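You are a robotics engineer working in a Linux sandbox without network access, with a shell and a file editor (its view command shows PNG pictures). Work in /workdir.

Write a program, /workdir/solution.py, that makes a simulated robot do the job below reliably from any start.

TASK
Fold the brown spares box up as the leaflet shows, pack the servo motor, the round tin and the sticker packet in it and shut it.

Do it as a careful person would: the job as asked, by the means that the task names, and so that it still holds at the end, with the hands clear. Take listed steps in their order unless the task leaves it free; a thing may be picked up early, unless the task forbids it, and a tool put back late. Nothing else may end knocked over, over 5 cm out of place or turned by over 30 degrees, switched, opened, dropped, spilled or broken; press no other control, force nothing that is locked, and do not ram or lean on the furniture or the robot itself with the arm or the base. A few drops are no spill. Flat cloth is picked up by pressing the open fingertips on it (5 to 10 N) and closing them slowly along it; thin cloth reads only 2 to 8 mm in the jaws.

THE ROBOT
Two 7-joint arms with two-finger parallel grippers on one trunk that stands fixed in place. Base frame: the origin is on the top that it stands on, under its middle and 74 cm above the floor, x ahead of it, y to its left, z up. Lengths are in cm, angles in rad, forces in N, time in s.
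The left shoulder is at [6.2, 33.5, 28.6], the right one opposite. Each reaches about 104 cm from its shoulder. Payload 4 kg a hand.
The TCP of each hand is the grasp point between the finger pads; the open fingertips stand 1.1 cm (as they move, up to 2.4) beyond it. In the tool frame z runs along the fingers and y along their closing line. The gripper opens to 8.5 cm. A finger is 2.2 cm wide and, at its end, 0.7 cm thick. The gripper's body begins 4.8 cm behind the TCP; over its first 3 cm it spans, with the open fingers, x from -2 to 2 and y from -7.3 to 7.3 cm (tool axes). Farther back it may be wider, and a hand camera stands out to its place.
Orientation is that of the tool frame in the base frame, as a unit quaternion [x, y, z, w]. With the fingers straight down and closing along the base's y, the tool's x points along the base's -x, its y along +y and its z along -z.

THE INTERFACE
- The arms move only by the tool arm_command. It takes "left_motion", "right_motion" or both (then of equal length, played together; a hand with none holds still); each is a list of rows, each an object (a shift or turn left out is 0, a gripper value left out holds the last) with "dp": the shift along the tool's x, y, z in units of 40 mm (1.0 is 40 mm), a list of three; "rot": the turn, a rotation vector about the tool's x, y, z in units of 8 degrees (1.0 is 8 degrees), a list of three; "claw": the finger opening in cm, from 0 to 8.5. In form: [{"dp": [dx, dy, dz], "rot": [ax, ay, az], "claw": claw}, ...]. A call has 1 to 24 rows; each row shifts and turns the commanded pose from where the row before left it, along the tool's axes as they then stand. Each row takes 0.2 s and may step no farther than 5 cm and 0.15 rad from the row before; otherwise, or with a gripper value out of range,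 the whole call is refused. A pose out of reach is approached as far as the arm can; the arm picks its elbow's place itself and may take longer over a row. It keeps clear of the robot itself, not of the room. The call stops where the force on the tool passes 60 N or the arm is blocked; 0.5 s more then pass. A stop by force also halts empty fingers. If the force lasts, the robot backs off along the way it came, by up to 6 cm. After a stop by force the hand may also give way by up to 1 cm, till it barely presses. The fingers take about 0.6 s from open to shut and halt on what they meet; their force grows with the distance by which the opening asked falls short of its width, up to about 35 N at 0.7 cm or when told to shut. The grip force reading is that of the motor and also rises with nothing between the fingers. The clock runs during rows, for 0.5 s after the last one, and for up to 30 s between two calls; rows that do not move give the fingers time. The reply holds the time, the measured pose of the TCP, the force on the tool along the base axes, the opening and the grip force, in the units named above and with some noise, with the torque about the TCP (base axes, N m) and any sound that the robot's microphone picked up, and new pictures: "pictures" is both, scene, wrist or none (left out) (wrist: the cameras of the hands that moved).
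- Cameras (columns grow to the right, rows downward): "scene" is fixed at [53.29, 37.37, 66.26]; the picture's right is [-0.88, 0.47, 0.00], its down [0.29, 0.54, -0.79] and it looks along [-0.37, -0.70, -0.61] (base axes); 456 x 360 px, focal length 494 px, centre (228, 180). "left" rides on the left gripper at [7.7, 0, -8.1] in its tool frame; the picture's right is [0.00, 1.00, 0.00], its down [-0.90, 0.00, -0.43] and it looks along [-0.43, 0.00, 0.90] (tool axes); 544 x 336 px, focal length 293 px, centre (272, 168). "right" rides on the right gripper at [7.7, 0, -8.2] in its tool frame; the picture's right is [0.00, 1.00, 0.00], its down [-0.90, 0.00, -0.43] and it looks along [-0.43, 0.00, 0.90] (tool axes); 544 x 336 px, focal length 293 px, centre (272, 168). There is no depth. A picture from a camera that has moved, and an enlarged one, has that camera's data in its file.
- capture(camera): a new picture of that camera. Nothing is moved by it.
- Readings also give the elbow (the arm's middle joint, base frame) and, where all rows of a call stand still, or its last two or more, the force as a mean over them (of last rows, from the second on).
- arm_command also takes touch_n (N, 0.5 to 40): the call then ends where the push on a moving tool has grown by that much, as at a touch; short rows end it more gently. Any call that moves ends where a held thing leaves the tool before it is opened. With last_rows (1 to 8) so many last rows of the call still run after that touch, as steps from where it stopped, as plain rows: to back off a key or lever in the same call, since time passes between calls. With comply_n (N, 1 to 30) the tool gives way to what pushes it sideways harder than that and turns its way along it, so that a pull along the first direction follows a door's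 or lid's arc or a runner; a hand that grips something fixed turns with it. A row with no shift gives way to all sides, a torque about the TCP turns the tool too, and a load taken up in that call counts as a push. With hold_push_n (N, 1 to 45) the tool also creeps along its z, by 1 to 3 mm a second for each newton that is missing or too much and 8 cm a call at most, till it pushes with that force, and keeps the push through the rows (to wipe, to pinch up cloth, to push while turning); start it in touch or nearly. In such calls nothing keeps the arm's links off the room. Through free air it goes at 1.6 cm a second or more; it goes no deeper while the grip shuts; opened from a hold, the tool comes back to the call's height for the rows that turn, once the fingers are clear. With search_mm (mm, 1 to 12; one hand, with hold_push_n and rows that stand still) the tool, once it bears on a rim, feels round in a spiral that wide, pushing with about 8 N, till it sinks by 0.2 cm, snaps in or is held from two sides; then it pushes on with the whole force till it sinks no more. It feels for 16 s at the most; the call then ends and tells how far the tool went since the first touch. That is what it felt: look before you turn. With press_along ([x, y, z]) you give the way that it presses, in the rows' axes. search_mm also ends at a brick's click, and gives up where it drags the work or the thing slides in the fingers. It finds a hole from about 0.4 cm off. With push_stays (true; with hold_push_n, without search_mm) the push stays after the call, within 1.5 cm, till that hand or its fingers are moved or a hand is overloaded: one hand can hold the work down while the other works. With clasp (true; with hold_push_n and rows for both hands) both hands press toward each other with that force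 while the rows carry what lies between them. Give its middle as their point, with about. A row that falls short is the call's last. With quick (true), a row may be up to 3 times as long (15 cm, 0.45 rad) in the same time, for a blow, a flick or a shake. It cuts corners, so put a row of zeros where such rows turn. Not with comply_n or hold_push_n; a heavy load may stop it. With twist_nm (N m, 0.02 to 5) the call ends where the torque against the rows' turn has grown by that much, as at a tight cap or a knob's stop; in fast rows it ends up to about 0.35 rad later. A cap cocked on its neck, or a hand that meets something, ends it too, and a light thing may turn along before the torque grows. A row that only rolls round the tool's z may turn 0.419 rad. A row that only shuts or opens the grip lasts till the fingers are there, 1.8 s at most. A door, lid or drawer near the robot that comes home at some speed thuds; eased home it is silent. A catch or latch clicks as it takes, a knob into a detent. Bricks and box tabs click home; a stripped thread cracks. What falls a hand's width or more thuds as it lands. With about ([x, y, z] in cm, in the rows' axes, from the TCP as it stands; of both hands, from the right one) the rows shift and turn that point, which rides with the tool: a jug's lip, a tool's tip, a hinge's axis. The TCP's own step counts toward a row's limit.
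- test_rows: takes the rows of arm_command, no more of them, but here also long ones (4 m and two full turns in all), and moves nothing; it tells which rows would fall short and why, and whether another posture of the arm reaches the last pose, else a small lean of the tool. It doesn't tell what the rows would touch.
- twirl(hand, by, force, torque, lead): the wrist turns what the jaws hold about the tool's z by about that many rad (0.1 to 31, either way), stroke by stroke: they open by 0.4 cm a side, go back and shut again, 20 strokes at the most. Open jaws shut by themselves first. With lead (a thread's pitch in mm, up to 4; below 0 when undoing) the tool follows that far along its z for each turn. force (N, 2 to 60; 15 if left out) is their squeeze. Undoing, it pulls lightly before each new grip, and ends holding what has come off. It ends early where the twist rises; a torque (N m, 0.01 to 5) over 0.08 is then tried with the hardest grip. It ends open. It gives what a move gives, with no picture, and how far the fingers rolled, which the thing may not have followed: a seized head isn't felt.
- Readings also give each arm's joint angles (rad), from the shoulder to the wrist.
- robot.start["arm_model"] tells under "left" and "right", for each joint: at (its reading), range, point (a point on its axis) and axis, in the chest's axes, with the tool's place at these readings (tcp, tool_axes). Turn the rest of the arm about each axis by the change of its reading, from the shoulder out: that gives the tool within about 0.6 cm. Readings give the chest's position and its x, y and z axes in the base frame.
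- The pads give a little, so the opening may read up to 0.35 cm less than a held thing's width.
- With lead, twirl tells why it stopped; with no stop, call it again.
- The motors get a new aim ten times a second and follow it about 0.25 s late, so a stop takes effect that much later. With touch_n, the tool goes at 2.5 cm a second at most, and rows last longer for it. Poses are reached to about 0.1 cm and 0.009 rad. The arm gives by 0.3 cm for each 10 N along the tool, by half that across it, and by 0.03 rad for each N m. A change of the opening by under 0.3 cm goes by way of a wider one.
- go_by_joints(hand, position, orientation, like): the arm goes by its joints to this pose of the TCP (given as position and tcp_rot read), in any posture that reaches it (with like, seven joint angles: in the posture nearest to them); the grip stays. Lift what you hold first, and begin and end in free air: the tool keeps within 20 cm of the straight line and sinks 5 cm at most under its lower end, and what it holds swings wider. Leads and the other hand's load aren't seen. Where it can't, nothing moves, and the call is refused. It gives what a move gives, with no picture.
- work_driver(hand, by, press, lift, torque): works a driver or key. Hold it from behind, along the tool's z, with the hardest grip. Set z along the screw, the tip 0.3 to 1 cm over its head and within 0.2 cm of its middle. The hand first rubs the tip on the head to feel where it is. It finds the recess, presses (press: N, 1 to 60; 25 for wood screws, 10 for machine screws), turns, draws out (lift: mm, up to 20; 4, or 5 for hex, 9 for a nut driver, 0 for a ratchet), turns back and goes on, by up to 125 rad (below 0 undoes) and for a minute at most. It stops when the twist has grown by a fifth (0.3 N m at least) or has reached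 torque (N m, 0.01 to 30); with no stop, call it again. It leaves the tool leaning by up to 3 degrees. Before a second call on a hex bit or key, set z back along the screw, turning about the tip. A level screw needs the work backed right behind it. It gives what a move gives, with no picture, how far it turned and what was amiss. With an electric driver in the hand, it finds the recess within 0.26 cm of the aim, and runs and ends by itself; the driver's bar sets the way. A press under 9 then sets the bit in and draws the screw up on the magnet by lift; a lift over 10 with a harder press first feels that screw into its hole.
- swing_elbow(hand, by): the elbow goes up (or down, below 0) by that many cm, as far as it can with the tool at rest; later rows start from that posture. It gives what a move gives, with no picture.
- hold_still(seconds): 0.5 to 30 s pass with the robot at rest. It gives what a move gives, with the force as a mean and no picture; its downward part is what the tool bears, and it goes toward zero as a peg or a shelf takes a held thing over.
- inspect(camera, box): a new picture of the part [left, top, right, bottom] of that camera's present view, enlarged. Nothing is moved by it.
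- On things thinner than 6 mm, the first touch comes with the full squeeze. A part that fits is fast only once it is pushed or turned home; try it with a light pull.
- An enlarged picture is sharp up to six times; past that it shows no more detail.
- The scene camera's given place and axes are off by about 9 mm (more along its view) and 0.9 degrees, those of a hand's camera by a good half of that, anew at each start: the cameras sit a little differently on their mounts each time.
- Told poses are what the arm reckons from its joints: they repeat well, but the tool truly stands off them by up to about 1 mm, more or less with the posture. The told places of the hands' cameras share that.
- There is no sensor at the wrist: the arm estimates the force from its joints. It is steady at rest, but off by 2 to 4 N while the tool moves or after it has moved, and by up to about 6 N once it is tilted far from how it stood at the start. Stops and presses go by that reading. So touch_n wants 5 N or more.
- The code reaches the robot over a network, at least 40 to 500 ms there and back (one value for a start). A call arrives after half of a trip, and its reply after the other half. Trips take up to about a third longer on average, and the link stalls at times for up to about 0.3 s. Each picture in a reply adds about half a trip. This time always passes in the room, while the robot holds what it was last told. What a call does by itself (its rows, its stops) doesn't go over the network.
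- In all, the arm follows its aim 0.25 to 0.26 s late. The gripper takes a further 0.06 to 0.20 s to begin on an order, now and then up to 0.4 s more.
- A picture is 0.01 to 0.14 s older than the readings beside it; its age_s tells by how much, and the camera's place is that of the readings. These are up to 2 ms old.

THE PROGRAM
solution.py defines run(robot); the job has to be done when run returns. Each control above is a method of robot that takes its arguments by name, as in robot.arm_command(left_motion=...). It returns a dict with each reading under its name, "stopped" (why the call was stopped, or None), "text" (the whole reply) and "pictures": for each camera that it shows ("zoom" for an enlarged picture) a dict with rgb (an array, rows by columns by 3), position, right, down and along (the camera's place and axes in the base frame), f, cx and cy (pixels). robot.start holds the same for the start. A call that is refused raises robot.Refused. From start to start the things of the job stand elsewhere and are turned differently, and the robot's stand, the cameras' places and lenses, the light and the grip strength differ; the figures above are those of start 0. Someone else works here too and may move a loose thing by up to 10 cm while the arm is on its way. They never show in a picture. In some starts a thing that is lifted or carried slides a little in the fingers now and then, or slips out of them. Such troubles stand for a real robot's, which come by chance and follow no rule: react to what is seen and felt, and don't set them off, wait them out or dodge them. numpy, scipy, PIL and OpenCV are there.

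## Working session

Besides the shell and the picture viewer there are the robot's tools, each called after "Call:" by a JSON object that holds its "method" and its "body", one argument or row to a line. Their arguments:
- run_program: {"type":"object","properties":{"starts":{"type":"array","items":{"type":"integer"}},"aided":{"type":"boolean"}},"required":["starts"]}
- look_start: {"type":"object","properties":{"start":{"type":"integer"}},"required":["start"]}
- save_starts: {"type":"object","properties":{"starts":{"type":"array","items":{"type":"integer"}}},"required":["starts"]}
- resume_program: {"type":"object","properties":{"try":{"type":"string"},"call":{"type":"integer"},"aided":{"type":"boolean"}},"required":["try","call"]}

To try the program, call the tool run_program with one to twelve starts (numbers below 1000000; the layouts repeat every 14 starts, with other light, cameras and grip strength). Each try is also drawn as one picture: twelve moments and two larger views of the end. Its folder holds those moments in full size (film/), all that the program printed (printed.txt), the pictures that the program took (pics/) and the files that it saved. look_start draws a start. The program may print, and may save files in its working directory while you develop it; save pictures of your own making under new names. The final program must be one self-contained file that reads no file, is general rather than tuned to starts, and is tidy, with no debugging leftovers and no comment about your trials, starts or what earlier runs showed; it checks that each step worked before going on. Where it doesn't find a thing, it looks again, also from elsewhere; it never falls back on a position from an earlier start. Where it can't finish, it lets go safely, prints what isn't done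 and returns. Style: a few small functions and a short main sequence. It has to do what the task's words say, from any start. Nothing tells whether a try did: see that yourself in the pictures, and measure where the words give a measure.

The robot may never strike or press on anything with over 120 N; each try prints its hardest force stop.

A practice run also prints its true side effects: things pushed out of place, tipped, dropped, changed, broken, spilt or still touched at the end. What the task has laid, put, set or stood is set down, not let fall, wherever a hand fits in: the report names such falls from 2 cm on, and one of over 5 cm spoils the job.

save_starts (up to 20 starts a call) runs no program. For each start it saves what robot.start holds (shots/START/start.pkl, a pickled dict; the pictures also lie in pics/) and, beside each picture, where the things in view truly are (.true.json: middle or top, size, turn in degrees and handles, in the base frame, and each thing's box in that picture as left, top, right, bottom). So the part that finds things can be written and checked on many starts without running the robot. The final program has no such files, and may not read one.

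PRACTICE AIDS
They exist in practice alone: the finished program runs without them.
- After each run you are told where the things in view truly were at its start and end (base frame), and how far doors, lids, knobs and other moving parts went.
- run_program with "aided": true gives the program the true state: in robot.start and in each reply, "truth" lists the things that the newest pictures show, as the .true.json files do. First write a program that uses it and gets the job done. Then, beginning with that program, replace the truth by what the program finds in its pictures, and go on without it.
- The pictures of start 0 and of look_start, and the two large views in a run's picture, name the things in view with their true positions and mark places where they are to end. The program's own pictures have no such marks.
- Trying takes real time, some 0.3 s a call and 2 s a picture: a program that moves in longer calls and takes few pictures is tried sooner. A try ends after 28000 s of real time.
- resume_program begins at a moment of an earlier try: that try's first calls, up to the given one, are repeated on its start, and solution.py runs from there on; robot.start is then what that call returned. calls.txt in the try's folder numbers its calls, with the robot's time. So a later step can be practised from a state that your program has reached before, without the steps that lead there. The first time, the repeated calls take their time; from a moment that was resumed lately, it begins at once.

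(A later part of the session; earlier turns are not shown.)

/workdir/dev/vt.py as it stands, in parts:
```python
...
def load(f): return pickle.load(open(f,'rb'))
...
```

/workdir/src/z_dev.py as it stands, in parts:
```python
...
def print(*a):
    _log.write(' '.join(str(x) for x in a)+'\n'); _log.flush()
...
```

```bash
cd /workdir; cat src/d_fold.py
```

```text
# ---------------------------------------------------------------- folding the tray

def hold_down(arm, box, u, v, camera, lean, toward=None):
    """Presses the card on the table with the shut fingers till the hand is moved again."""
    R = hand_axes(camera, lean, toward)
    lowest = -np.sign(R[2].round(2)) * vec(1.1, 0.7, 0)
    arm.enter(box.way((u, v, 1.3), R, 0, lowest))
    if not arm.touch(-UP, 2):
        raise Trouble("no table under the hand that holds the card down")
    arm.press(16)


def pinch(arm, what):
    if not 0.08 < arm.grip(0) < 0.5:
        raise Trouble(f"the {arm.name} hand did not get hold of {what}")


def drag_blank(arm, box, goal):
    """Slides the flat card toward the goal under the open fingertips."""
    at = (-10, 8.2, 1)
    arm.enter(box.way(at, hand_axes(0), 7.5))
    arm.touch(-UP, 2)
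    arm.press(9, stay=False, rows=3)
    end = Way(arm.aim.p + 1.08 * (goal.point(at) - box.point(at)),
              turn(UP, 1.05 * (goal.azimuth - box.azimuth)) @ arm.aim.R, 7.5)
    arm.go(end, step=1.5, swing=0.05, hold_push_n=9)
    arm.settle()
    arm.rise()


def peel_side(arm, box):
    """Feels for the side's edge on the table and lifts it by friction along its arc."""
    out = arm.side * V
    arm.enter(box.way(out * (SIDE + WALL + 0.9) + UP, hand_axes(90 * arm.side), 0, (-1.1, 0, 0)))
    arm.touch(-UP, 2, 5)
    if not arm.touch(box.shift(-out), 2):
        return arm.rise()
    arc = []
    for angle in np.linspace(0, 62, 9):
        (c, s), bite = cs(angle), np.interp(angle, (0, 60), (0.55, 0.3))
        arc.append(arm.pose.opened(0).moved(box.shift(out * ((WALL - bite) * c - WALL) + UP * (WALL - bite / 2) * s)))
    arm.go(*arc, step=0.8)


def fold_side(arm, holder, box, angle_now):
    """Folds the side on this arm's hand well past upright, so that it springs back to upright."""
    def at(v, z, lean):
        return box.way((0, arm.side * (SIDE + v), z), hand_axes(90 * arm.side, lean), 0, (-1.1, 0, 0))

    hold_down(holder, box, 0, 4 * holder.side, 90 * holder.side, 20)
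    if angle_now < 22:
        peel_side(arm, box)
    else:
        arm.enter(at(6.5, 6, 10))
    over = [at(4.3 * c + 0.1 * s, 0.1 + 4.3 * s - 0.1 * c, 8) for c, s in map(cs, (105, 120, 130, 140, 148))]
    arm.go(at(5.8, 4.7, 10), at(5.8, 1.7, 32), step=1.5)
    arm.go(at(3, 1.9, 32), at(1.5, 2.9, 25), at(0.1, 3.8, 15), *over, step=0.8)
    arm.wait(20)
    arm.go(over[1], at(0.1, 3.8, 15), at(3, 4.5, 10), at(3, 14, 10), step=1.5)
    holder.rise()


def sweep_ear(arm, box, end, side, camera, lean=0):
    """Sweeps an ear (end: 1 front, -1 back) round its upright crease with one finger of the open hand."""
    across, along = vec(-0.766, -0.643), vec(0.643, -0.766)
    path = []
    for angle, radius, claw in ((-31, 5.3, 8.5), (-15, 5.3, 8), (0, 5.3, 7), (16, 5.3, 5.5), (33, 5.3, 4), (50, 5.3, 4), (70, 3.9, 4),
                                (90, 4.4, 4), (108, 4.6, 4), (125, 4.6, 4), (140, 4.6, 4), (150, 4.6, 4), (160, 4.6, 4)):
        c, s = cs(angle)
        p = vec(7.21, 8.2) + radius * vec(c, -s) + 0.1 * vec(s, c) + (1.1 if angle > 50 else -1.1) * along
        p += across * (claw / 2 + (0.7 if angle > 140 else 0))
        R = hand_axes(camera, lean * np.interp(angle, (33, 50, 70), (1, 0.65, 0)))
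        path.append(box.way((end * p[0], side * p[1], 0.7), R, claw))
    arm.enter(path[0], 15)
    arm.go(*path[1:], step=1.2)
    arm.wait(6)
    arm.go(*path[-2:5:-1])
    arm.rise()


def fold_back_ear(arm, holder, box):
    hold_down(holder, box, 7, 1.5 * holder.side, 20 * holder.side, 32)
    sweep_ear(arm, box, -1, arm.side, -90 - 40 * arm.side, 0 if arm.side > 0 else 16)
    holder.rise()


def fold_front_ear(left, right, box, side):
    hold_down(left, box, -10.5, 0, 180, 20, 160)
    sweep_ear(right, box, 1, side, -50 * side)
    left.rise()


def straighten_sides(arms, box):
    """Pushes the sides, which the sweeps have splayed, upright from both hands at once."""
    def beside(arm, v):
        return box.way((1.5, arm.side * v, 4), hand_axes(90 * arm.side, 20), 0, (-1.1, 0, 0))

    for arm in arms:
        arm.enter(beside(arm, 11))
    go_together(arms, [beside(arm, 9) for arm in arms])
    go_together(arms, [beside(arm, 8) for arm in arms])
    arms[0].wait(2)
    go_together(arms, [beside(arm, 11) for arm in arms])
    go_together(arms, [beside(arm, 13).above(16) for arm in arms])


def crease_front(arm, box):
    """Takes the inner wall from the side, where it overhangs the table, and creases it and the front wall."""
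    def fork(wall, curl, aside=45, tilt=0, claw=0, depth=2.6, gap=0):
        out, (c, s) = slope(wall + curl), cs(aside)
        R = turn(out, -tilt) @ axes_from(-out * s - V * c, V * s - out * c)
        under = -np.sign(R[:, 1] @ slope(wall + curl + 90))
        edge = vec(FRONT, -7.7, 0.1) + WALL * slope(wall) + 0.49 * slope(wall + curl / 4) + (3.4 if aside > 65 else 4) * out
        return box.way(edge, R, claw, (0, under * (claw / 2 - gap), -depth))

    arm.enter(fork(0, 0, 85, 36, 4.5, -2, 1.5))
    arm.go(fork(0, 0, 85, 36, 4.5, 2.3, 1), fork(10, 4, 85, 30, 3.5, 2.3, 0.1), fork(22, 8, 72, 26, 3, 2.3, 0.1),
           fork(32, 12, 60, 15, 2, 2.3, 0.1), fork(32, 22, 48, 0, 1.2, gap=0.4), step=1, swing=0.1)
    pinch(arm, "the inner wall")
    arm.go(*[fork(wall, curl) for wall, curl in ((30, 45), (28, 65), (27, 82), (27, 100))], step=1, swing=0.1)
    arm.wait(3)
    arm.go(*[fork(wall, curl) for wall, curl in ((42, 76), (60, 56), (76, 44))], step=1, swing=0.1)
    arm.go(fork(60, 45, claw=2.5, gap=1.2), fork(45, 45, claw=3.5, gap=1.7), fork(45, 45, claw=3.5, depth=-4, gap=1.7),
           step=1, swing=0.1)
    arm.rise(18)


def tuck_front(arm, box):
    """Rolls the inner wall over the front ears with the rear finger and shuts the hand round both walls."""
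    def jaw(u, z, claw=4.5):
        return box.way((u + claw / 2, -2, z), hand_axes(-90, 25), claw)

    arm.enter(jaw(15, 7.6))
    arm.go(jaw(12.5, 8), jaw(10, 8.7), jaw(8.5, 8.7), jaw(7.1, 8.4), jaw(6.1, 7.95), jaw(5.5, 7.3), jaw(5.2, 6.3),
           jaw(5.1, 5.3), jaw(4.9, 4), jaw(4.9, 3.5, 3.6), jaw(5, 3, 3), jaw(5.6, 2.4, 2), jaw(6.3, 2.1, 1.3),
           jaw(7.4, 2.1, 0), step=0.6)
    arm.grip(0)


def seat_front(left, right, box):
    """Presses the wall's top down, while the right hand eases and renews its pinch, till the tabs click home."""
    left.rise()
    left.enter(box.way((7.2, 4.5, 7.2), hand_axes(0)))
    left.clicks = right.clicks = 0
    left.touch(-UP, 3, 5)
    for force, claw in ((18, 0.8), (25, 0.9), (32, 1.2), (40, 0.9), (40, 1.4)):
        right.grip(claw, 1)
        left.press(force)
        right.grip(0.6, 2)
        if left.clicks + right.clicks:
            break
    left.rise()
    right.grip(3)
    right.rise()


def fold_front(left, right, box, creased):
    hold_down(left, box, -4.5, 0.5, 180, 14, 150)
    if not creased:
        crease_front(right, box)
    tuck_front(right, box)
    seat_front(left, right, box)


# ---------------------------------------------------------------- folding the lid

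def lid_point(wall, lid, r, v=0, inward=0):
    """The point r along the lid, with the back wall and the lid folded by these angles."""
    return (vec(-FRONT, v, 0.1) + WALL * slope(180 - wall) + r * slope(180 - wall - lid)
            + inward * slope(90 - wall - lid))


def lid_grip(arm, box, claw, lift=0, forward=0):
    """The waypoint for pinching the upright lid from above, across the flap's crease."""
    return box.way((forward - FRONT, 4 * arm.side, 18.2 + lift), hand_axes(90 * arm.side, 27)).opened(claw)


def raise_back_wall(left, right, box):
    """Tips the tray on its front edge, takes the lid with the right hand and lowers the tray in front of it."""
    def lift(tilt):
        return 2 * FRONT * cs(tilt)[1]

    def tipped(tilt, claw=0):
        R = turn(V, tilt)
        p = vec(-FRONT, 0, lift(tilt) + 0.02 * min(tilt, 10)) + R @ vec(FRONT + 2, 8.1, 4.3)
        return box.tcp_way(p, R @ hand_axes(180, 18), claw)

    right.jump(box.tcp_way((-5, -20, 36), hand_axes(-90, 27)))
    left.enter(tipped(0, 3.5))
    pinch(left, "the side")
    left.go(*map(tipped, (10, 20, 35, 50, 68)), step=1.5, swing=0.1)
    right.go(lid_grip(right, box, 8.5, 11.7, -7.3).back(9))
    right.go(lid_grip(right, box, 8.5, 11.7, -7.3), lid_grip(right, box, 6, 13, -4), lid_grip(right, box, 3, 13.9, -1),
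             lid_grip(right, box, 1.5, 14), step=1.5)
    pinch(right, "the lid")
    for tilt in (60, 50, 40, 32, 25):
        go_together((left, right), (tipped(tilt), lid_grip(right, box, 0, lift(tilt) + 0.35)))
    left.grip(3.5)
    left.go(left.aim.back(6), left.aim.moved(box.shift((6, 8, 14))))
    right.go(lid_grip(right, box, 0), step=1)


def fold_wing(arm, box):
    """Sweeps the wing on this arm's side far inward, while the other hand holds the lid upright."""
    path = []
    for angle, radius in ((-35, 4.2), (0, 3.7), (25, 3.7), (50, 3.7), (75, 3.8), (90, 3.9), (105, 2.8), (120, 3.6),
                          (138, 3.7), (163, 3.7)):
        c, s = cs(angle)
        u, v = radius * s - 0.1 * c + (1.1 if angle > 90 else -1.1), radius * c + 0.1 * s + 0.45
        path.append(box.way((u - FRONT, arm.side * (7.72 + v), 14), hand_axes(0, 45, 75 * arm.side)))
    arm.jump(path[0].moved(box.shift((14, 9 * arm.side, 10))))
    arm.go(path[0].moved(box.shift((0, 7 * arm.side, 3))), path[0], step=3)
    arm.go(*path[1:], step=1)
    arm.wait(8)
    arm.go(path[-1].moved(box.shift((4, 0, 0))), path[-1].moved(box.shift((10, 8 * arm.side, 8))))


def hand_lid_over(giver, taker, box):
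    grip = lid_grip(taker, box, 3)
    taker.jump(grip.back(11).moved(box.shift(4 * taker.side * V)))
    taker.go(grip.back(11), grip)
    pinch(taker, "the lid")
    giver.grip(2.5)
    giver.go(giver.aim.back(10), giver.aim.back(10).moved(box.shift((8, 6 * giver.side, 0))))


def fold_flap(left, right, box):
    """With the flap in the left hand, lays the lid back and bends the flap forward."""
    def flap(wall, angle, claw=0):
        out, (c, s) = slope(180 - wall - angle), cs(np.interp(angle, (0, 60), (22, 27)))
        return box.way(lid_point(wall, 0, LID, 2) + 1.5 * out, axes_from(V * c - out * s, -out * c - V * s)).opened(claw)

    hold_down(right, box, 2, -1, 0, 20, -40)
    left.grip(1.2)
    left.go(lid_grip(left, box, 1.2), flap(90, 0, 1.2), step=1)
    pinch(left, "the flap")
    left.go(*[flap(*angles) for angles in ((80, 15), (70, 32), (62, 50), (54, 66), (44, 82), (37, 95), (32, 105))],
            step=1.5, swing=0.1)
    left.wait(4)
    left.go(flap(32, 85), flap(32, 65), step=1.5)
    left.grip(3)
    left.go(left.aim.back(8), left.aim.back(8).moved(box.shift((0, 3, 5))), step=1.5)
    right.rise()


def corner_way(box, p, pitch=0, claw=8.5, aside=0):
    """The left hand astride the lid and its flap, with the rear pad's lower corner on p."""
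    R = turn(V, pitch) @ hand_axes(90, 20 + 15 * aside)
    return box.way(p + (2.3 + 3 * aside) * V, R, claw, (1.1, -np.sign(R[0, 1]) * claw / 2, 0))


def shut_lid(left, right, box, wall_now):
    """Swings the lid over against the right hand, then tucks the flap in against that hand set behind the box."""
    def on_lid(rise, short=3.4):
        return lid_point(90, 90 - rise, LID - short, 0, -0.1)

    def tuck(rise, flap):
        span = lid_point(90, 90 - rise, LID) + 3 * slope(rise - flap) + 0.1 * slope(rise - flap + 90) - on_lid(rise)
        return corner_way(box, on_lid(rise), np.degrees(np.arctan2(-span[2], span[0])), np.linalg.norm(span))

    front_stop = box.way((7.7, 0, 2.5), hand_axes(0, 45), 7.5, (-1.1, 0, 0))
    right.enter(front_stop.moved(box.shift(2 * U)), 14)
    right.go(front_stop, step=1)
    left.enter(corner_way(box, lid_point(wall_now, 0, 14.3) - vec(2, 0, 2.2), aside=1), 24)
    left.go(*[corner_way(box, lid_point(wall, 0, 14.3) - vec(0.1, 0, 2.1), aside=np.interp(wall, (66, 90), (1, 0.2)))
              for wall in np.linspace(wall_now, 90, 7)], step=1)
    left.go(*[corner_way(box, on_lid(*place)) for place in ((82, 2.4), (72, 2.7), (60, 3.1), (50, 3.4))], step=1)
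    right.go(front_stop.moved(box.shift((4, -4, 0))), front_stop.moved(box.shift((4, -20, 10))))
    left.go(corner_way(box, on_lid(40), 5), corner_way(box, on_lid(32), 8), step=1)
    back_stop = box.way((-7.7, -1.5, 3.2), hand_axes(180), 7.5, (-1.1, 0, 0))
    right.jump(back_stop.moved(box.shift((0, -13, 14))))
    right.go(*[back_stop.moved(box.shift(d)) for d in ((-2, -6, 7), (-2, 0, 0), (0, 0, 0))])
    left.go(corner_way(box, on_lid(25), 8, 7), *[tuck(*angles) for angles in (
        (25, 70), (25, 85), (25, 97), (25, 108), (21, 108), (17, 106), (13, 100))], step=0.7, swing=0.06)
    left.grip(5.2)
    left.go(*[corner_way(box, on_lid(rise), pitch, 5.2) for rise, pitch in ((13, 10), (13, 0), (6, -4), (0, -6))],
            step=0.7, swing=0.06)
    left.wait(3)
    left.rise()
    right.go(back_stop.moved(box.shift((-2, 0, 0))), back_stop.moved(box.shift((-1, -6, 12))))
```

```bash
cd /workdir; cat src/e_pack.py src/f_main.py; cat src/z_dev.py src/z_aid.py src/z_x.py
```

```text
# ---------------------------------------------------------------- packing

SLOTS = {"servo motor": (-3.3, -2.8), "round tin": (2.8, 0), "sticker packet": (-3.3, 2.8)}


def grasp_way(arm, thing, azimuth):
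    """The grasp with the camera at this azimuth, leant as little as the arm's nearness allows."""
    for lean in range(0, 45, 5):
        R = hand_axes(azimuth, lean)
        way = tip_way(thing.centre + UP * (0.35 + 1.1 * cs(lean)[1]) - 0.6 * np.tan(np.radians(lean)) * level(azimuth), R, 4)
        if np.linalg.norm(way.p - HAND * R[:, 2] - arm.shoulder) > 26:
            break
    return way.opened(7.5), lean


def pack_all(job):
    arm = job.right
    for name in SLOTS:
        for _ in range(6):
            thing = job.find_thing(name)
            if np.all(np.abs(job.box.local(thing.centre)[:2]) < 7):
                break
            away = azimuth_of(thing.centre - arm.shoulder)
            azimuth = away if name == "round tin" else away + (thing.azimuth - away + 90) % 180 - 90
            way, lean = grasp_way(arm, thing, azimuth)
            arm.jump(way.above(16))
            arm.go(way.moved(10 * UP).opened(8.5))
            again = job.find_thing(name, False)
            if np.linalg.norm(again.centre - thing.centre) > 0.7:
                continue
            arm.go(way)
            width = arm.grip(0)
            if lean > 15:
                goal, R, height = job.box.point((0, -21, 0)), turn(UP, -20 - azimuth), 2.8
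            else:
                goal, R, height = job.box.point((*SLOTS[name], 0.2)), turn(UP, job.box.azimuth - azimuth), 7.5
            end = Way(goal + R @ (way.p - thing.centre), R @ way.R, 0)
            if width > 1.5 and arm.go(arm.aim.moved(height * UP), end.moved(height * UP), end.moved(UP), holding=True):
                arm.touch(-UP, 1.6, 5)
            arm.grip(arm.pose.claw + 1.2)
            arm.go(arm.aim.back(6), arm.aim.back(6).above(16))


# ---------------------------------------------------------------- the job

WORK = Frame(34.8, -16.3, 0)


class Job:
    """What is known of the box: where it lies and how far each crease is folded."""

    def __init__(self, robot):
        self.left, self.right = self.arms = Arm(robot, "left", 1), Arm(robot, "right", -1)
        self.box = WORK
        self.fold = dict.fromkeys(PANELS, 0.0)

    def watch(self):
        """Takes both hands clear, to where their cameras see the box from either side."""
        for arm in self.arms[::-1]:
            post = WORK.tcp_way((-4, 18 * arm.side, 28), hand_axes(90 * arm.side, 15), 8.5)
            if np.linalg.norm(arm.pose.p - post.p) > 1:
                arm.jump(post)
                arm.grip(8.5)
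        return [arm.view() for arm in self.arms]

    def step(self, name, action, wanted, expected=None):
        """Does the action till each crease in wanted is seen within its range."""
        for _ in range(3):
            action()
            self.fold.update({crease: np.mean(span) for crease, span in wanted.items()}, **(expected or {}))
            self.look(*wanted)
            if all(low <= self.fold[crease] <= high for crease, (low, high) in wanted.items()):
                return
        raise Trouble(f"{name} would not fold")


def place_blank(job):
    for _ in range(5):
        job.find_blank()
        if np.all(np.abs(job.box.pose - WORK.pose) < (0.8, 0.8, 2.5)):
            return
        drag_blank(job.left, job.box, WORK)
    raise Trouble("the flat box would not slide to where both hands reach it")


def fold_tray(job):
    left, right, fold = job.left, job.right, job.fold
    job.step("the left side", lambda: fold_side(left, right, job.box, fold["side+"]), {"side+": (68, 100)})
    job.step("the right side", lambda: fold_side(right, left, job.box, fold["side-"]), {"side-": (68, 100)})
    job.step("the left back ear", lambda: fold_back_ear(left, right, job.box), {"back ear+": (78, 108)})
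    job.step("the right back ear", lambda: fold_back_ear(right, left, job.box), {"back ear-": (78, 108)})
    job.step("the left front ear", lambda: fold_front_ear(left, right, job.box, 1), {"front ear+": (78, 108)})
    job.step("the right front ear", lambda: fold_front_ear(left, right, job.box, -1), {"front ear-": (78, 108)})
    job.step("the sides", lambda: straighten_sides(job.arms, job.box), {"side+": (80, 95), "side-": (80, 95)})
    job.step("the front wall", lambda: fold_front(left, right, job.box, fold["front wall"] > 15),
             {"front wall": (84, 96), "wall top": (80, 100), "inner wall": (80, 100)}, {"side+": 90, "side-": 90})


def fold_lid(job):
    left, right, box = job.left, job.right, job.box
    raise_back_wall(left, right, box)
    job.peek('raised')
    fold_wing(left, box)
    job.peek('wing+')
    hand_lid_over(right, left, box)
    fold_wing(right, box)
    job.peek('wing-')
    fold_flap(left, right, Frame(*box.point(1.2 * U)[:2], box.azimuth))
    job.look()


def do_job(job):
    place_blank(job)
    job.calibrate()
    fold_tray(job)
    fold_lid(job)
    pack_all(job)
    job.look()
    shut_lid(job.left, job.right, job.box, job.fold["back wall"])
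    job.look()


def run(robot):
    job = Job(robot)
    try:
        do_job(job)
    except (Trouble, robot.Refused) as trouble:
        print("Not done:", trouble)


import pickle, traceback, time
np.set_printoptions(precision=1, suppress=True, linewidth=200)
_log=open('log.txt','w'); _print=print
def print(*a):
    _log.write(' '.join(str(x) for x in a)+'\n'); _log.flush()
NAMES={'right side':'side+','left side':'side-','right front ear':'front ear+','left front ear':'front ear-','right back ear':'back ear+','left back ear':'back ear-','front wall':'front wall','wall top':'wall top','inner wall':'inner wall','back wall':'back wall','lid':'lid','right lid wing':'wing+','left lid wing':'wing-','lid flap':'flap'}
ABBR={'side+':'S+','side-':'S-','front ear+':'FE+','front ear-':'FE-','back ear+':'BE+','back ear-':'BE-','front wall':'FW','wall top':'WT','inner wall':'IW','back wall':'BW','lid':'LID','wing+':'W+','wing-':'W-','flap':'FL'}
TRUE={}; SEEN={}; COUNT=[0]; SAID={}
class Spy:
    def __init__(s,robot): s.r=robot; s.start=robot.start; s.Refused=robot.Refused
    def __getattr__(s,name):
        def f(**kw):
            COUNT[0]+=1
            try: r=getattr(s.r,name)(**kw)
            except s.Refused: COUNT[0]-=1; raise
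            for x in r.get('truth') or []: TRUE[x['name'].replace('brown spares box ','')]=x; SEEN[x['name'].replace('brown spares box ','')]=COUNT[0]
            if r.get('stopped') and 'as much as was asked' not in r['stopped']: print(f'[{COUNT[0]}]','lost' if 'held thing left' in r['stopped'] else r['stopped'][:100])
            for l in r['text'].split('\n'):
                if l.startswith('heard') or 'out of reach' in l: print(f'  [{COUNT[0]}]',l[:150])
            for h in ('left','right'):
                if h+'_ft_force' in r and np.linalg.norm(r[h+"_ft_force"])>40: print(f'  [{COUNT[0]}] F',h,np.round(r[h+'_ft_force']),np.array(r[h+'_position']))
            return r
        return f
def true_box():
    loc={'right side':(0,8.09),'left side':(0,-8.09),'front wall':(7.46,0),'back wall':(-7.46,0)}
    b=TRUE['brown spares box']; c=np.array(b['centre'][:2]); az=b['yaw']-90
    ns=[k for k in loc if SEEN.get(k,-9)>=SEEN['brown spares box']-1]
    if len(ns)>=3:
        P=np.array([TRUE[k]['pivot'][:2] for k in ns]+[c]); Q=np.array([loc[k] for k in ns]+[(0,0)])
        a,q=P-P.mean(0),Q-Q.mean(0)
        az2=np.degrees(np.arctan2((q[:,0]*a[:,1]-q[:,1]*a[:,0]).sum(),(q*a).sum()))
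        az=(az+az+((az2-az+180)%360-180))/2
        c=P.mean(0)-turn(UP,az)[:2,:2]@Q.mean(0)
    return Frame(*c,az)
def true_fold(): return {v:TRUE[k]['now'] if k in TRUE else 0 for k,v in NAMES.items()}
def keep(label,views):
    pickle.dump(dict(pics=[v.picture for v in views],box=true_box().pose,fold=true_fold(),things={k:TRUE[k] for k in SLOTS if k in TRUE and SEEN[k]>=COUNT[0]-len(views)+1}),open(f'v{COUNT[0]:03d}_{label}.pkl','wb'))
def say(label):
    f=true_fold(); out=[]
    for k,v in f.items():
        if abs(v-SAID.get(k,0))>1.5: SAID[k]=v; out.append(f'{ABBR[k]}={v:.0f}')
    t=TRUE['brown spares box']['tilt']
    print(f'[{COUNT[0]}] {label}',true_box().pose,*out,f'tilt {t}' if t else '')
def peek(job,label):
    views=[a.view() for a in job.arms]; say(label); keep(label,views)
Job.peek=peek
_run=run
def run(robot):
    try: _run(Spy(robot))
    except Exception: print(traceback.format_exc())
TRACE=[]
_go=Arm.go
def short(arm,label=''):
    for c in TRACE: arm.robot.capture(camera=arm.name if c=='own' else c)
    f=true_fold(); out=[]; b=TRUE['brown spares box']
    for k,v in f.items():
        if abs(v-SAID.get(k,0))>1.5: SAID[k]=v; out.append(f'{ABBR[k]}={v:.0f}')
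    for k,v,t in (('x',b['centre'][0],0.15),('y',b['centre'][1],0.15),('az',b['yaw']-90,0.9),('tilt',b['tilt'],0.9)):
        if abs(v-SAID.get(k,0))>t: SAID[k]=v; out.append(f'{k}={v:.1f}')
    F=arm.F
    print(label,*out,f'F{np.round(F)}' if np.linalg.norm(F)>5 else '')
_note=Arm.note
def note(s,r): _note(s,r); s.F=np.array(r[s.name+'_ft_force'])
Arm.note=note
def go(s,*path,**k):
    if not TRACE: return _go(s,*path,**k)
    if all(w is path[0] or (np.allclose(w.p,path[0].p) and w.claw==path[0].claw) for w in path):
        r=_go(s,*path,**k); short(s,f'{s.name[0]}z{s.pose.p[2]:.1f}o{s.pose.claw:.1f}'); return r
    for i,w in enumerate(path):
        r=_go(s,w,**k); short(s,f'{i}')
    return r
Arm.go=go
def look(job,*a):
    views=job.watch(); say('look'); keep('look',views); job.box=true_box(); job.fold.update(true_fold())
Job.look=Job.find_blank=look
def calibrate(job):
    views=job.watch()
    for arm in job.arms:
        post=arm.aim
        for w in (WORK.tcp_way((8,4*arm.side,26),hand_axes(0,5),8.5),WORK.tcp_way((-4,-3*arm.side,28),hand_axes(-90*arm.side),8.5)):
            arm.jump(w); views.append(arm.view())
        arm.jump(post)
    keep('cal',views)
Job.calibrate=calibrate
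def find_thing(job,name,survey=True):
    arm=job.right
    if survey: arm.jump(Way(vec(30,-44,26),hand_axes(90,20,-90),8.5)); arm.grip(8.5)
    v=arm.view(); keep('survey' if survey else 'near',[v])
    if SEEN.get(name,0)<COUNT[0]: job.left.view(); arm.robot.capture(camera='scene')
    x=TRUE[name]; print(f'[{COUNT[0]}]',name,x['centre'],x['yaw'],x['tilt'])
    return Thing(vec(*x['centre'][:2],0),x['yaw'],*x['size'][:2])
Job.find_thing=find_thing
def fold_front(left, right, box, creased):
    if creased: raise Trouble('second')
    hold_down(left, box, -4.5, 0.5, 180, 14, 150)
    crease_front(right, box)
    right.jump(WORK.tcp_way((4, -20, 22), hand_axes(-90, 25), 8.5)); right.grip(8.5); v=right.view(); say('creased'); keep('creased',[v])
    tuck_front(right, box); print('tucked',right.pose.claw)
    if right.pose.claw>1: raise Trouble('tuck')
    seat_front(left, right, box)
```

```bash
cd /workdir; cat dev/vt.py dev/pv.py dev/mont.py dev/dry.py dev/kin.py; ls runs | tr '\n' ' '; ls runs/044_start3; cat runs/044_start3/log.txt
```

```text
import sys,glob,pickle,time,os
src=''.join(open(f).read() for f in sorted(glob.glob('/workdir/src/[a-f]_*.py')))
exec(src,globals())
np.set_printoptions(precision=2,suppress=True,linewidth=200)
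def load(f): return pickle.load(open(f,'rb'))
def cal(run):
    D=load(glob.glob(run+'/v*_cal.pkl')[0]); ms=[np.zeros(6),np.zeros(6)]
    views=[View(p,ms[i]) for p,i in zip(D['pics'],(0,1,0,0,1,1))]
    box,fold,q=fit_card(views,Frame(*D['box']),FLAT,ms,(10,6,3,2,2))
    return D,views,ms,box,q
def overlay(view,box,fold,k=2):
    im=cv2.resize(view.picture['rgb'][...,::-1],None,fx=k,fy=k,interpolation=cv2.INTER_CUBIC)
    for c in panels(fold).values(): cv2.polylines(im,[np.int32(8*((view.project(box.point(c))+0.5)*k-0.5))],True,(0,255,0),1,cv2.LINE_AA,3)
    return im
def ortho(view,box,z=0.1,s=20):
    u,v=np.meshgrid(np.arange(-34,21,1/s),np.arange(15,-15,-1/s)); px=view.project(box.point(np.dstack([u,v,u*0+z]))).astype(np.float32)
    return cv2.remap(view.picture['rgb'][...,::-1],px[...,0],px[...,1],cv2.INTER_CUBIC)
import sys,pickle,cv2,numpy as np
# pv.py cols width file:idx ...
cols=int(sys.argv[1]); w=int(sys.argv[2]); ims=[]
for a in sys.argv[3:]:
    f,i=a.split(':'); D=pickle.load(open(f,'rb')); im=D['pics'][int(i)]['rgb'][...,::-1].copy()
    im=cv2.resize(im,(w,int(im.shape[0]*w/im.shape[1])),interpolation=cv2.INTER_AREA); cv2.putText(im,a[5:].replace('.pkl',''),(4,14),0,0.45,(0,255,255),1,cv2.LINE_AA); ims.append(im)
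while len(ims)%cols: ims.append(ims[0]*0)
cv2.imwrite('/workdir/pics/m.png',np.vstack([np.hstack(ims[r:r+cols]) for r in range(0,len(ims),cols)]))
import sys,cv2,numpy as np
# usage: mont.py cols width files...
cols=int(sys.argv[1]); w=int(sys.argv[2]); fs=sys.argv[3:]
ims=[]
for f in fs:
    i=cv2.imread(f)
    if i is None: print('missing',f); continue
    i=cv2.resize(i,(w,int(i.shape[0]*w/i.shape[1])),interpolation=cv2.INTER_CUBIC if w>i.shape[1] else cv2.INTER_AREA)
    cv2.putText(i,f.split('/')[-1][:-4],(4,14),0,0.5,(0,255,255),1,cv2.LINE_AA); ims.append(i)
rows=[]
for r in range(0,len(ims),cols):
    row=ims[r:r+cols]; h=max(i.shape[0] for i in row)
    row=[np.pad(i,((0,h-i.shape[0]),(0,0),(0,0))) for i in row]+[np.zeros((h,w,3),np.uint8)]*(cols-len(row))
    rows.append(np.hstack(row))
cv2.imwrite('/workdir/pics/m.png',np.vstack(rows))
# dry run of solution.py on a kinematic model: reports reach and arm-to-arm clearance
import sys; sys.path.insert(0,'/workdir/dev')
import os; os.chdir('/tmp')
import kin, numpy as np
from scipy.spatial.transform import Rotation as Rot
import glob
src=''.join(open(f).read() for f in sorted(glob.glob('/workdir/src/[a-f]_*.py')))
G={}; exec(src,G); globals().update({k:v for k,v in G.items() if not k.startswith('__')})
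import traceback
class Fake:
    Refused=KeyError
    def __init__(s):
        s.q={'left':np.array([0.75,0.13,0,1.85,-0.23,1,-2.21]),'right':np.array([-0.36,-0.05,0,2.04,-0.26,1.26,-1.12])}; s.o={'left':8.5,'right':8.5}; s.log={}
    def reply(s,stopped=None):
        r={'text':'click click','stopped':stopped}
        for h in s.q:
            p,R,_,_=kin.fk(h,s.q[h]); r[h+'_position']=p; r[h+'_tcp_rot']=Rot.from_matrix(R).as_quat(); r[h+'_opening']=max(s.o[h],0.2)
        return r
    def body(s,h):
        p,R,pts,_=kin.fk(h,s.q[h]); a=kin.spheres(p,R,s.o[h]); b=kin.arm_spheres(pts); return np.vstack([a[0],b[0]]),np.r_[a[1],b[1]]
    def check(s,h,e=0):
        fs=[f for f in traceback.extract_stack() if f.filename=='<string>']; k=' '.join(f'{f.name}:{f.lineno}' for f in fs if f.name not in('go','run','call','jump','enter','<lambda>','step','do_job','rise','touch','press','grip'))
        c=kin.clear(s.body('left'),s.body('right')); pole=kin.clear(s.body(h),kin.POLE); lim=(np.minimum(s.q[h]-kin.M[h]['range'][:,0],kin.M[h]['range'][:,1]-s.q[h])).min()
        o=s.log.setdefault(k+' '+h[0],[99,99,0,9]); o[0]=min(o[0],c); o[1]=min(o[1],pole); o[2]=max(o[2],e); o[3]=min(o[3],lim)
    def hold_still(s,**k): return s.reply()
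    def go_by_joints(s,hand,position,orientation,like):
        q,e,_=kin.ik(hand,np.array(position),Rot.from_quat(orientation).as_matrix(),like); q0=s.q[hand]
        for t in np.linspace(0,1,9): s.q[hand]=q0+(q-q0)*t; s.check(hand,e)
        return s.reply()
    def arm_command(s,touch_n=None,**k):
        for h in s.q:
            rows=k.get(h+'_motion') or []
            if touch_n: rows=rows[:len(rows)//2]
            p,R,_,_=kin.fk(h,s.q[h])
            for r in rows:
                assert np.linalg.norm(r['dp'])*4<=5 and np.radians(np.linalg.norm(r['rot'])*8)<=0.15
                p=p+R@np.array(r['dp'])*4; R=R@Rot.from_rotvec(np.radians(np.array(r['rot'])*8)).as_matrix(); s.o[h]=r['claw']
                s.q[h],e,_=kin.track(h,s.q[h],[(p,R)],0.15)[-1]; s.check(h,e)
        return s.reply('touch' if touch_n else None)
    def show(s):
        for k,o in s.log.items():
            if o[0]<4.5 or o[1]<4 or o[2]>0.2 or o[3]<0.08: print(k,'arms %.1f pole %.1f err %.1f lim %.2f'%tuple(o))
Arm.view=lambda s:None
if __name__=='__main__':
    f=Fake(); job=Job(f)
    Job.look=lambda s,*a:s.watch(); Job.peek=lambda *a:None
    fold_tray(job); fold_lid(job); job.box=Frame(WORK.pose[0]+1.6,-16.3,0); shut_lid(job.left,job.right,job.box,32); job.watch()
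    f.show()
import sys; sys.path.insert(0,'/workdir/dev')
from lib import *
from builtins import print
D=pickle.load(open('/workdir/shots/0/start.pkl','rb')); CH=A(0,0,28.58)
M={h:{k:np.array(v,float) for k,v in D['arm_model'][h].items()} for h in('left','right')}
def fk(h,q):
    m=M[h]; R=np.eye(3); t=CH.copy(); pts=[];axs=[]
    for i in range(7):
        p=R@m['point'][i]+t; a=R@unit(m['axis'][i]); pts.append(p);axs.append(a)
        Q=Rot.from_rotvec(a*(q[i]-m['at'][i])).as_matrix(); R=Q@R; t=Q@(t-p)+p
    U,_,V=np.linalg.svd(R@m['tool_axes'].T)
    return R@m['tcp']+t,U@V,np.array(pts),np.array(axs)
def ik(h,p,R,q0,it=60):
    q=np.array(q0,float); lim=M[h]['range']
    for k in range(it):
        x,Q,pts,axs=fk(h,q)
        e=np.r_[(p-x)/30,Rot.from_matrix(R@Q.T).as_rotvec()]
        J=np.vstack([np.cross(axs,x-pts).T/30,axs.T])
        Ji=J.T@np.linalg.inv(J@J.T+1e-4*np.eye(6))
        g=np.zeros(7); g[2]=-q[2]*0.3
        mid=lim.mean(1); half=(lim[:,1]-lim[:,0])/2; u=(q-mid)/half; g-=np.sign(u)*np.maximum(abs(u)-0.85,0)*3
        dq=Ji@e+(np.eye(7)-Ji@J)@g*(k<it-10)
        q=np.clip(q+dq/max(1,np.abs(dq).max()/0.3),lim[:,0],lim[:,1])
    x,Q,pts,axs=fk(h,q)
    return q,np.linalg.norm(p-x)+10*Rot.from_matrix(R@Q.T).magnitude(),pts
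def solve(h,p,R):
    best=None
    for j7 in (-2.2,0,2.2):
        q0=M[h]['at'].copy(); q0[6]=j7; q0[2]=q0[4]=0; q0[0]=0.9 if h=='left' else 0.5; q0[3]=1.5
        q,e,pts=ik(h,p,R,q0)
        s=e*10+abs(q[2])+abs(q[6])*0.1
        if best is None or s<best[0]: best=(s,q,e,pts)
    return best[1:]
def spheres(p,R,o):
    r=reach(o); S=[]
    for sg in(-1,1):
        S+=[(0,sg*(o/2+0.35),r-0.6,0.9),(0,sg*(o/2+0.5),r-2.2,1.2),(0,sg*(o/2+1.0),r-4,1.5),(0,sg*(3.0+o*0.28),-3.7,1.9),(0,sg*(4.6+o*0.08),-6.2,2.0),(6,sg*3,-13.6,2.2)]
    S+=[(0,0,-7.5,3.7),(0,0,-11,3.8),(0,0,-15,3.8),(0,0,-19,3.8),(0,0,-23,3.8),(0,0,-27,4.2),(0,0,-31,5),(-3.6,0,-8.7,2.1),(7.8,0,-8.8,2.1),(5.5,0,-13.6,2.4)]
    S=np.array(S); return S[:,:3]@R.T+p,S[:,3]
def arm_spheres(pts):
    C=[];r=[]
    for a,b,ra in((pts[1],pts[3],4.8),(pts[3],pts[5],4.2),(pts[1]*A(1,1,0),pts[1],4.7)):
        for t in np.linspace(0,1,9): C.append(a+(b-a)*t); r.append(ra)
    return np.array(C),np.array(r)
def clear(a,b): return (np.linalg.norm(a[0][:,None]-b[0][None],axis=2)-a[1][:,None]-b[1][None]).min()
def body(h,w):
    q,e,pts=solve(h,w[0],w[1]); s=spheres(*w); a=arm_spheres(pts)
    return q,e,(np.vstack([s[0],a[0]]),np.r_[s[1],a[1]])
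POLE=(np.array([(0,0,z) for z in range(0,90,3)],float),np.array([6 if z<13 else 2.5 for z in range(0,90,3)],float))
def check(h,path,other=None,label=''):
    ob=None
    if other is not None:
        oh='left' if h=='right' else 'right'; q,e,ob=body(oh,other); print(label,'holder',oh,q.round(1),f'e={e:.2f}')
    for w in path:
        q,e,b=body(h,w)
        print(label,'  ',h,w[0].round(1),q.round(1),f'e={e:.2f}',f'other {clear(b,ob):.1f}' if ob else '',f'pole {clear(b,POLE):.1f}')
if __name__=='__main__':
    print(fk('left',[1.265,0.845,0.143,1.553,-0.157,0.756,2.084])[:2])
    print(solve('left',A(25.9,-15.9,2.56),hand_axes(180))[:2])
    print(solve('right',A(33,-16,2.56),hand_axes(180))[:2])
    for h in('left','right'):
        for cam in (0,90,180,270): print(h,cam,solve(h,A(33,-16,2.56),hand_axes(cam))[:2])
def track(h,q,path,pull=0.0):
    q=np.array(q,float); out=[]; lim=M[h]['range']
    for w in path:
        p0,R0,_,_=fk(h,q); rv=Rot.from_matrix(w[1]@R0.T).as_rotvec(); n=int(max(np.linalg.norm(w[0]-p0)/2,np.linalg.norm(rv)/0.08))+1
        for i in range(n):
            p=p0+(w[0]-p0)*(i+1)/n; R=Rot.from_rotvec(rv*(i+1)/n).as_matrix()@R0
            for k in range(3):
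                x,Q,pts,axs=fk(h,q)
                e=np.r_[(p-x)/30,Rot.from_matrix(R@Q.T).as_rotvec()]
                J=np.vstack([np.cross(axs,x-pts).T/30,axs.T]); Ji=J.T@np.linalg.inv(J@J.T+1e-4*np.eye(6))
                g=np.zeros(7); g[2]=-q[2]*pull
                q=np.clip(q+Ji@e+(np.eye(7)-Ji@J)@g*(k==0),lim[:,0],lim[:,1])
        x,Q,pts,axs=fk(h,q); out.append((q.copy(),np.linalg.norm(x-w[0])+10*Rot.from_matrix(w[1]@Q.T).magnitude(),pts))
    return out
def show(h,q,path,other=None,label='',every=1):
    ob=None
    if other is not None:
        oh='left' if h=='right' else 'right'; qo,e,ob=body(oh,other); print(label,'holder',qo.round(1),f'e={e:.1f}')
    o=track(h,q,path)
    for i,(w,(q,e,pts)) in enumerate(zip(path,o)):
        if i%every and i<len(path)-1: continue
        s=spheres(*w); a=arm_spheres(pts); b=(np.vstack([s[0],a[0]]),np.r_[s[1],a[1]])
        print(label,h[0],w[0].round(0),q.round(1),f'e={e:.1f}',f'other {clear(b,ob):.1f}' if ob else '',f'pole {clear(b,POLE):.0f} elbow {pts[3].round(0)}')
    return o[-1][0]
002_start9 003_start9 004_start3 005_start3 006_start1 007_start1 008_start1 009_start1 010_start1 011_start1 012_start1 013_start1 014_start1 015_start1 016_start1 017_start1 018_start1 019_start1 020_start1 021_start1 022_start1 023_start1 024_start1 025_start1 026_start1 027_start1 028_start1 029_start1 030_start0 030_start2 031_start0 032_start0 033_start0 034_start0 034_start5 035_start5 036_start5 037_start5 038_start0 038_start5 039_start0 039_start5 040_start0 041_start0 041_start5 042_start5 043_start5 044_start1 044_start3 044_start4 044_start7 calls.txt
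film
film.png
log.txt
pics
printed.txt
solution.py
v008_look.pkl
v019_look.pkl
v030_look.pkl
v042_cal.pkl
v062_look.pkl
v082_look.pkl
v099_look.pkl
v116_look.pkl
v133_look.pkl
v150_look.pkl
v165_look.pkl
v181_creased.pkl
v202_look.pkl
v220_raised.pkl
v227_wing+.pkl
v239_wing-.pkl
v258_look.pkl
v261_survey.pkl
v264_near.pkl
v273_survey.pkl
v276_survey.pkl
v279_near.pkl
v288_survey.pkl
v291_survey.pkl
v294_near.pkl
v303_survey.pkl
v306_near.pkl
v315_survey.pkl
v319_look.pkl
v344_look.pkl
[8] look [ 34.7 -20.5   1.1] 
[14] lost
[19] look [ 34.9 -17.8   0.2] 
[25] lost
[30] look [ 34.8 -16.9   0. ] 
[62] look [ 34.9 -17.    0. ] S+=87 FE+=-8 BE+=-8 
[82] look [ 35.  -17.   -0.1] S-=88 FE-=-10 BE-=-10 
[99] look [ 35. -17.   0.] S+=79 BE+=94 
[116] look [ 35.1 -17.1  -0.1] S-=78 BE-=94 
[133] look [ 35.1 -17.2  -0.2] FE+=95 
[150] look [ 35.1 -17.3  -0.2] FE-=93 
[165] look [ 35.1 -17.4  -0.2] S+=88 S-=89 
[181] creased [ 35.3 -17.6   0.2] FW=35 WT=41 IW=10 
tucked 0.65
  [192] heard: click, click
[202] look [ 35.3 -17.6   0. ] FE+=90 FE-=90 FW=90 WT=88 IW=92 
[220] raised [ 36.3 -17.6   0. ] S+=90 BW=77 LID=13 
[227] wing+ [ 36.1 -17.6   0. ] BW=79 LID=11 W+=93 
[239] wing- [ 36.4 -17.7   0. ] W-=97 
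[258] look [ 36.6 -17.6   0.2] BW=32 LID=-0 FL=59 
[261] servo motor [28.8, -41.4, 1.0] -92.0 0
[264] servo motor [28.8, -41.4, 1.0] -92.0 0
[273] servo motor [33.3, -20.8, 1.2] 0.0 0
[276] round tin [37.8, -39.8, 1.0] -11.0 0
[279] round tin [37.8, -39.8, 1.0] -11.0 0
[288] round tin [39.5, -17.7, 1.2] 1.0 0
[291] sticker packet [17.1, -38.4, 0.9] -45.0 0
[294] sticker packet [17.1, -38.4, 0.9] -45.0 0
[303] sticker packet [36.6, -38.6, 0.9] -20.0 0
[306] sticker packet [36.6, -38.6, 0.9] -20.0 0
[315] sticker packet [33.3, -14.7, 1.1] 0.0 0
[319] look [ 36.6 -17.8  -0.2] 
[332] lost
[344] look [ 36.8 -17.8   0.2] BE+=90 BE-=90 BW=88 LID=92 FL=88 
```

```bash
cd /workdir; python3 - <<'E'
import json,glob,pickle,numpy as np
np.set_printoptions(precision=1,suppress=True,linewidth=200)
for s in range(14):
    st=pickle.load(open(f'shots/{s}/start.pkl','rb'))
    T={}
    for f in glob.glob(f'shots/{s}/pics/*.true.json'):
        j=json.load(open(f))
        for x in (j if isinstance(j,list) else j.get('things',j.get('truth',[]))): T[x['name']]=x
    print(s,'L',np.array(st['left_position']),'R',np.array(st['right_position']),'scene',np.array(st['pictures']['scene']['position']))
    for k,x in T.items():
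        if k.startswith('brown spares box '): continue
        print('    ',k,x.get('centre'),x.get('size'),x.get('yaw'))
E
```

```text
0 L [54.3 -0.1 29.7] R [ 49.6 -56.6  25.8] scene [53.3 37.4 66.3]
     brown spares box [29.2, -21.8, 0.1] [16.2, 14.9, 0.2] 103.0
     servo motor [27.0, -43.4, 1.0] [5.4, 4.2, 2.0] 102.0
     round tin [38.1, -45.8, 1.0] [4.3, 4.3, 2.0] -90.0
     sticker packet [18.7, -44.9, 0.9] [5.5, 3.6, 1.8] 147.0
1 L [37.5 -3.3 24.2] R [ 41.9 -56.6  30.4] scene [ 59.2 -41.5 133.8]
     brown spares box [25.2, -27.7, 0.1] [16.2, 14.9, 0.2] 110.0
     servo motor [40.3, -48.0, 1.0] [5.4, 4.2, 2.0] -19.0
     round tin [30.9, -51.2, 1.0] [4.3, 4.3, 2.0] -116.0
     sticker packet [19.1, -51.6, 0.9] [5.5, 3.6, 1.8] -176.0
     red t-shirt [22.5, 19.8, 2.6] None None
2 L [54.1 -4.4 32.4] R [ 48.6 -55.2  27.4] scene [57.9 33.9 71.2]
     brown spares box [30.6, -19.0, 0.1] [16.2, 14.9, 0.2] 102.0
     servo motor [38.6, -39.1, 1.0] [5.4, 4.2, 2.0] -164.0
     round tin [29.8, -38.2, 1.0] [4.3, 4.3, 2.0] 153.0
     sticker packet [17.9, -38.8, 0.9] [5.5, 3.6, 1.8] -51.0
3 L [37.2 -5.5 26. ] R [ 43.1 -56.9  32.6] scene [59.5 28.2 75.6]
     brown spares box [34.7, -20.5, 0.1] [16.2, 14.9, 0.2] 91.0
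     servo motor [28.8, -41.4, 1.0] [5.4, 4.2, 2.0] -92.0
     round tin [37.8, -39.8, 1.0] [4.3, 4.3, 2.0] -11.0
4 L [37.5 -3.1 23.7] R [ 44.8 -60.1  31.3] scene [ 38.7 -29.3 104.9]
     brown spares box [28.8, -22.8, 0.1] [16.2, 14.9, 0.2] 98.0
     servo motor [41.0, -44.0, 1.0] [5.4, 4.2, 2.0] -32.0
     round tin [30.2, -42.2, 1.0] [4.3, 4.3, 2.0] -117.0
     sticker packet [19.0, -42.6, 0.9] [5.5, 3.6, 1.8] -51.0
     red t-shirt [22.5, 24.8, 2.6] None None
5 L [37.5 -3.7 33.5] R [ 45.  -60.4  28.1] scene [ 95.5  74.7 122.7]
     brown spares box [26.9, -21.1, 0.1] [16.2, 14.9, 0.2] 82.0
     servo motor [38.7, -40.2, 1.0] [5.4, 4.2, 2.0] 166.0
     round tin [30.8, -41.7, 1.0] [4.3, 4.3, 2.0] 123.0
     sticker packet [21.2, -39.7, 0.9] [5.5, 3.6, 1.8] 115.0
6 L [53.9 -7.2 31.5] R [ 38.2 -49.1  33.2] scene [ 85.  -98.9  97.2]
     brown spares box [26.9, -28.7, 0.1] [16.2, 14.9, 0.2] 94.0
     servo motor [38.4, -49.7, 1.0] [5.4, 4.2, 2.0] 115.0
     round tin [28.9, -49.8, 1.0] [4.3, 4.3, 2.0] 124.0
     sticker packet [20.7, -49.1, 0.9] [5.5, 3.6, 1.8] -49.0
7 L [53.6 -8.6 29.6] R [ 47.6 -58.2  24.4] scene [-12.1  -4.6  78.8]
     brown spares box [29.0, -25.6, 0.1] [16.2, 14.9, 0.2] 117.0
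     servo motor [38.6, -50.0, 1.0] [5.4, 4.2, 2.0] -85.0
     round tin [26.2, -48.5, 1.0] [4.3, 4.3, 2.0] 65.0
8 L [41.7 43.4 33. ] R [37.5  1.  25.7] scene [ 57.3 115.2  84.7]
     brown spares box [19.9, 16.3, 0.1] [16.2, 14.9, 0.2] 140.0
     servo motor [20.5, 42.2, 1.0] [5.4, 4.2, 2.0] 19.0
     round tin [42.2, 27.6, 1.0] [4.3, 4.3, 2.0] 11.0
     sticker packet [34.4, 35.1, 0.9] [5.5, 3.6, 1.8] 19.0
     leaflet [34.3, -7.0, 13.8] [42.0, 17.4, 27.5] -139.0
9 L [37.2 -5.5 26.7] R [ 37.8 -57.9  34.1] scene [58.6 36.2 64.7]
     brown spares box [25.9, -15.9, 0.1] [16.2, 14.9, 0.2] 106.0
     servo motor [33.8, -39.2, 1.0] [5.4, 4.2, 2.0] 120.0
     round tin [24.7, -37.4, 1.0] [4.3, 4.3, 2.0] 89.0
10 L [37.3 -4.6 23.8] R [ 40.7 -63.3  31.5] scene [ 34.5 -19.8 104.1]
     brown spares box [26.1, -20.7, 0.1] [16.2, 14.9, 0.2] 106.0
     servo motor [33.0, -41.1, 1.0] [5.4, 4.2, 2.0] -68.0
     round tin [40.7, -43.9, 1.0] [4.3, 4.3, 2.0] -127.0
     sticker packet [22.9, -41.7, 0.9] [5.5, 3.6, 1.8] 119.0
11 L [37.4 -4.2 23.3] R [ 45.9 -51.5  31.7] scene [40.1 46.3 58.1]
     brown spares box [28.2, -26.9, 0.1] [16.2, 14.9, 0.2] 107.0
     servo motor [38.0, -48.4, 1.0] [5.4, 4.2, 2.0] 120.0
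     round tin [27.6, -47.3, 1.0] [4.3, 4.3, 2.0] -157.0
     sticker packet [19.8, -48.0, 0.9] [5.5, 3.6, 1.8] -157.0
     red t-shirt [22.5, 19.8, 2.6] None None
12 L [37.3 -5.1 27.8] R [ 41.8 -52.3  28.7] scene [54.2 50.8 36.6]
     brown spares box [29.9, -25.9, 0.1] [16.2, 14.9, 0.2] 60.0
     servo motor [37.1, -48.5, 1.0] [5.4, 4.2, 2.0] 53.0
     round tin [18.7, -43.1, 1.0] [4.3, 4.3, 2.0] 145.0
     sticker packet [20.6, -51.9, 0.9] [5.5, 3.6, 1.8] -57.0
     red t-shirt [22.5, 19.8, 2.6] None None
13 L [37.5 -3.2 23.3] R [ 39.9 -49.7  30.4] scene [55.1 85.5 48.4]
     brown spares box [30.7, -26.9, 0.1] [16.2, 14.9, 0.2] 109.0
     servo motor [39.0, -50.0, 1.0] [5.4, 4.2, 2.0] 110.0
     round tin [28.7, -47.3, 1.0] [4.3, 4.3, 2.0] -131.0
     sticker packet [19.2, -50.5, 0.9] [5.5, 3.6, 1.8] -15.0
     red t-shirt [22.5, 19.8, 2.6] None None
```

```bash
cd /workdir; ls shots/8/pics; python3 dev/mont.py 3 544 shots/8/pics/000_{scene,left,right}.png shots/12/pics/000_{scene,left,right}.png shots/1/pics/000_{scene,left,right}.png 2>&1 | tail -3; ls shots/8 shots/8/*
```

```text
000_left.json
000_left.png
000_left.true.json
000_right.json
000_right.png
000_right.true.json
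000_scene.json
000_scene.png
000_scene.true.json
shots/8/start.pkl

shots/8:
pics
start.pkl

shots/8/pics:
000_left.json
000_left.png
000_left.true.json
000_right.json
000_right.png
000_right.true.json
000_scene.json
000_scene.png
000_scene.true.json
```

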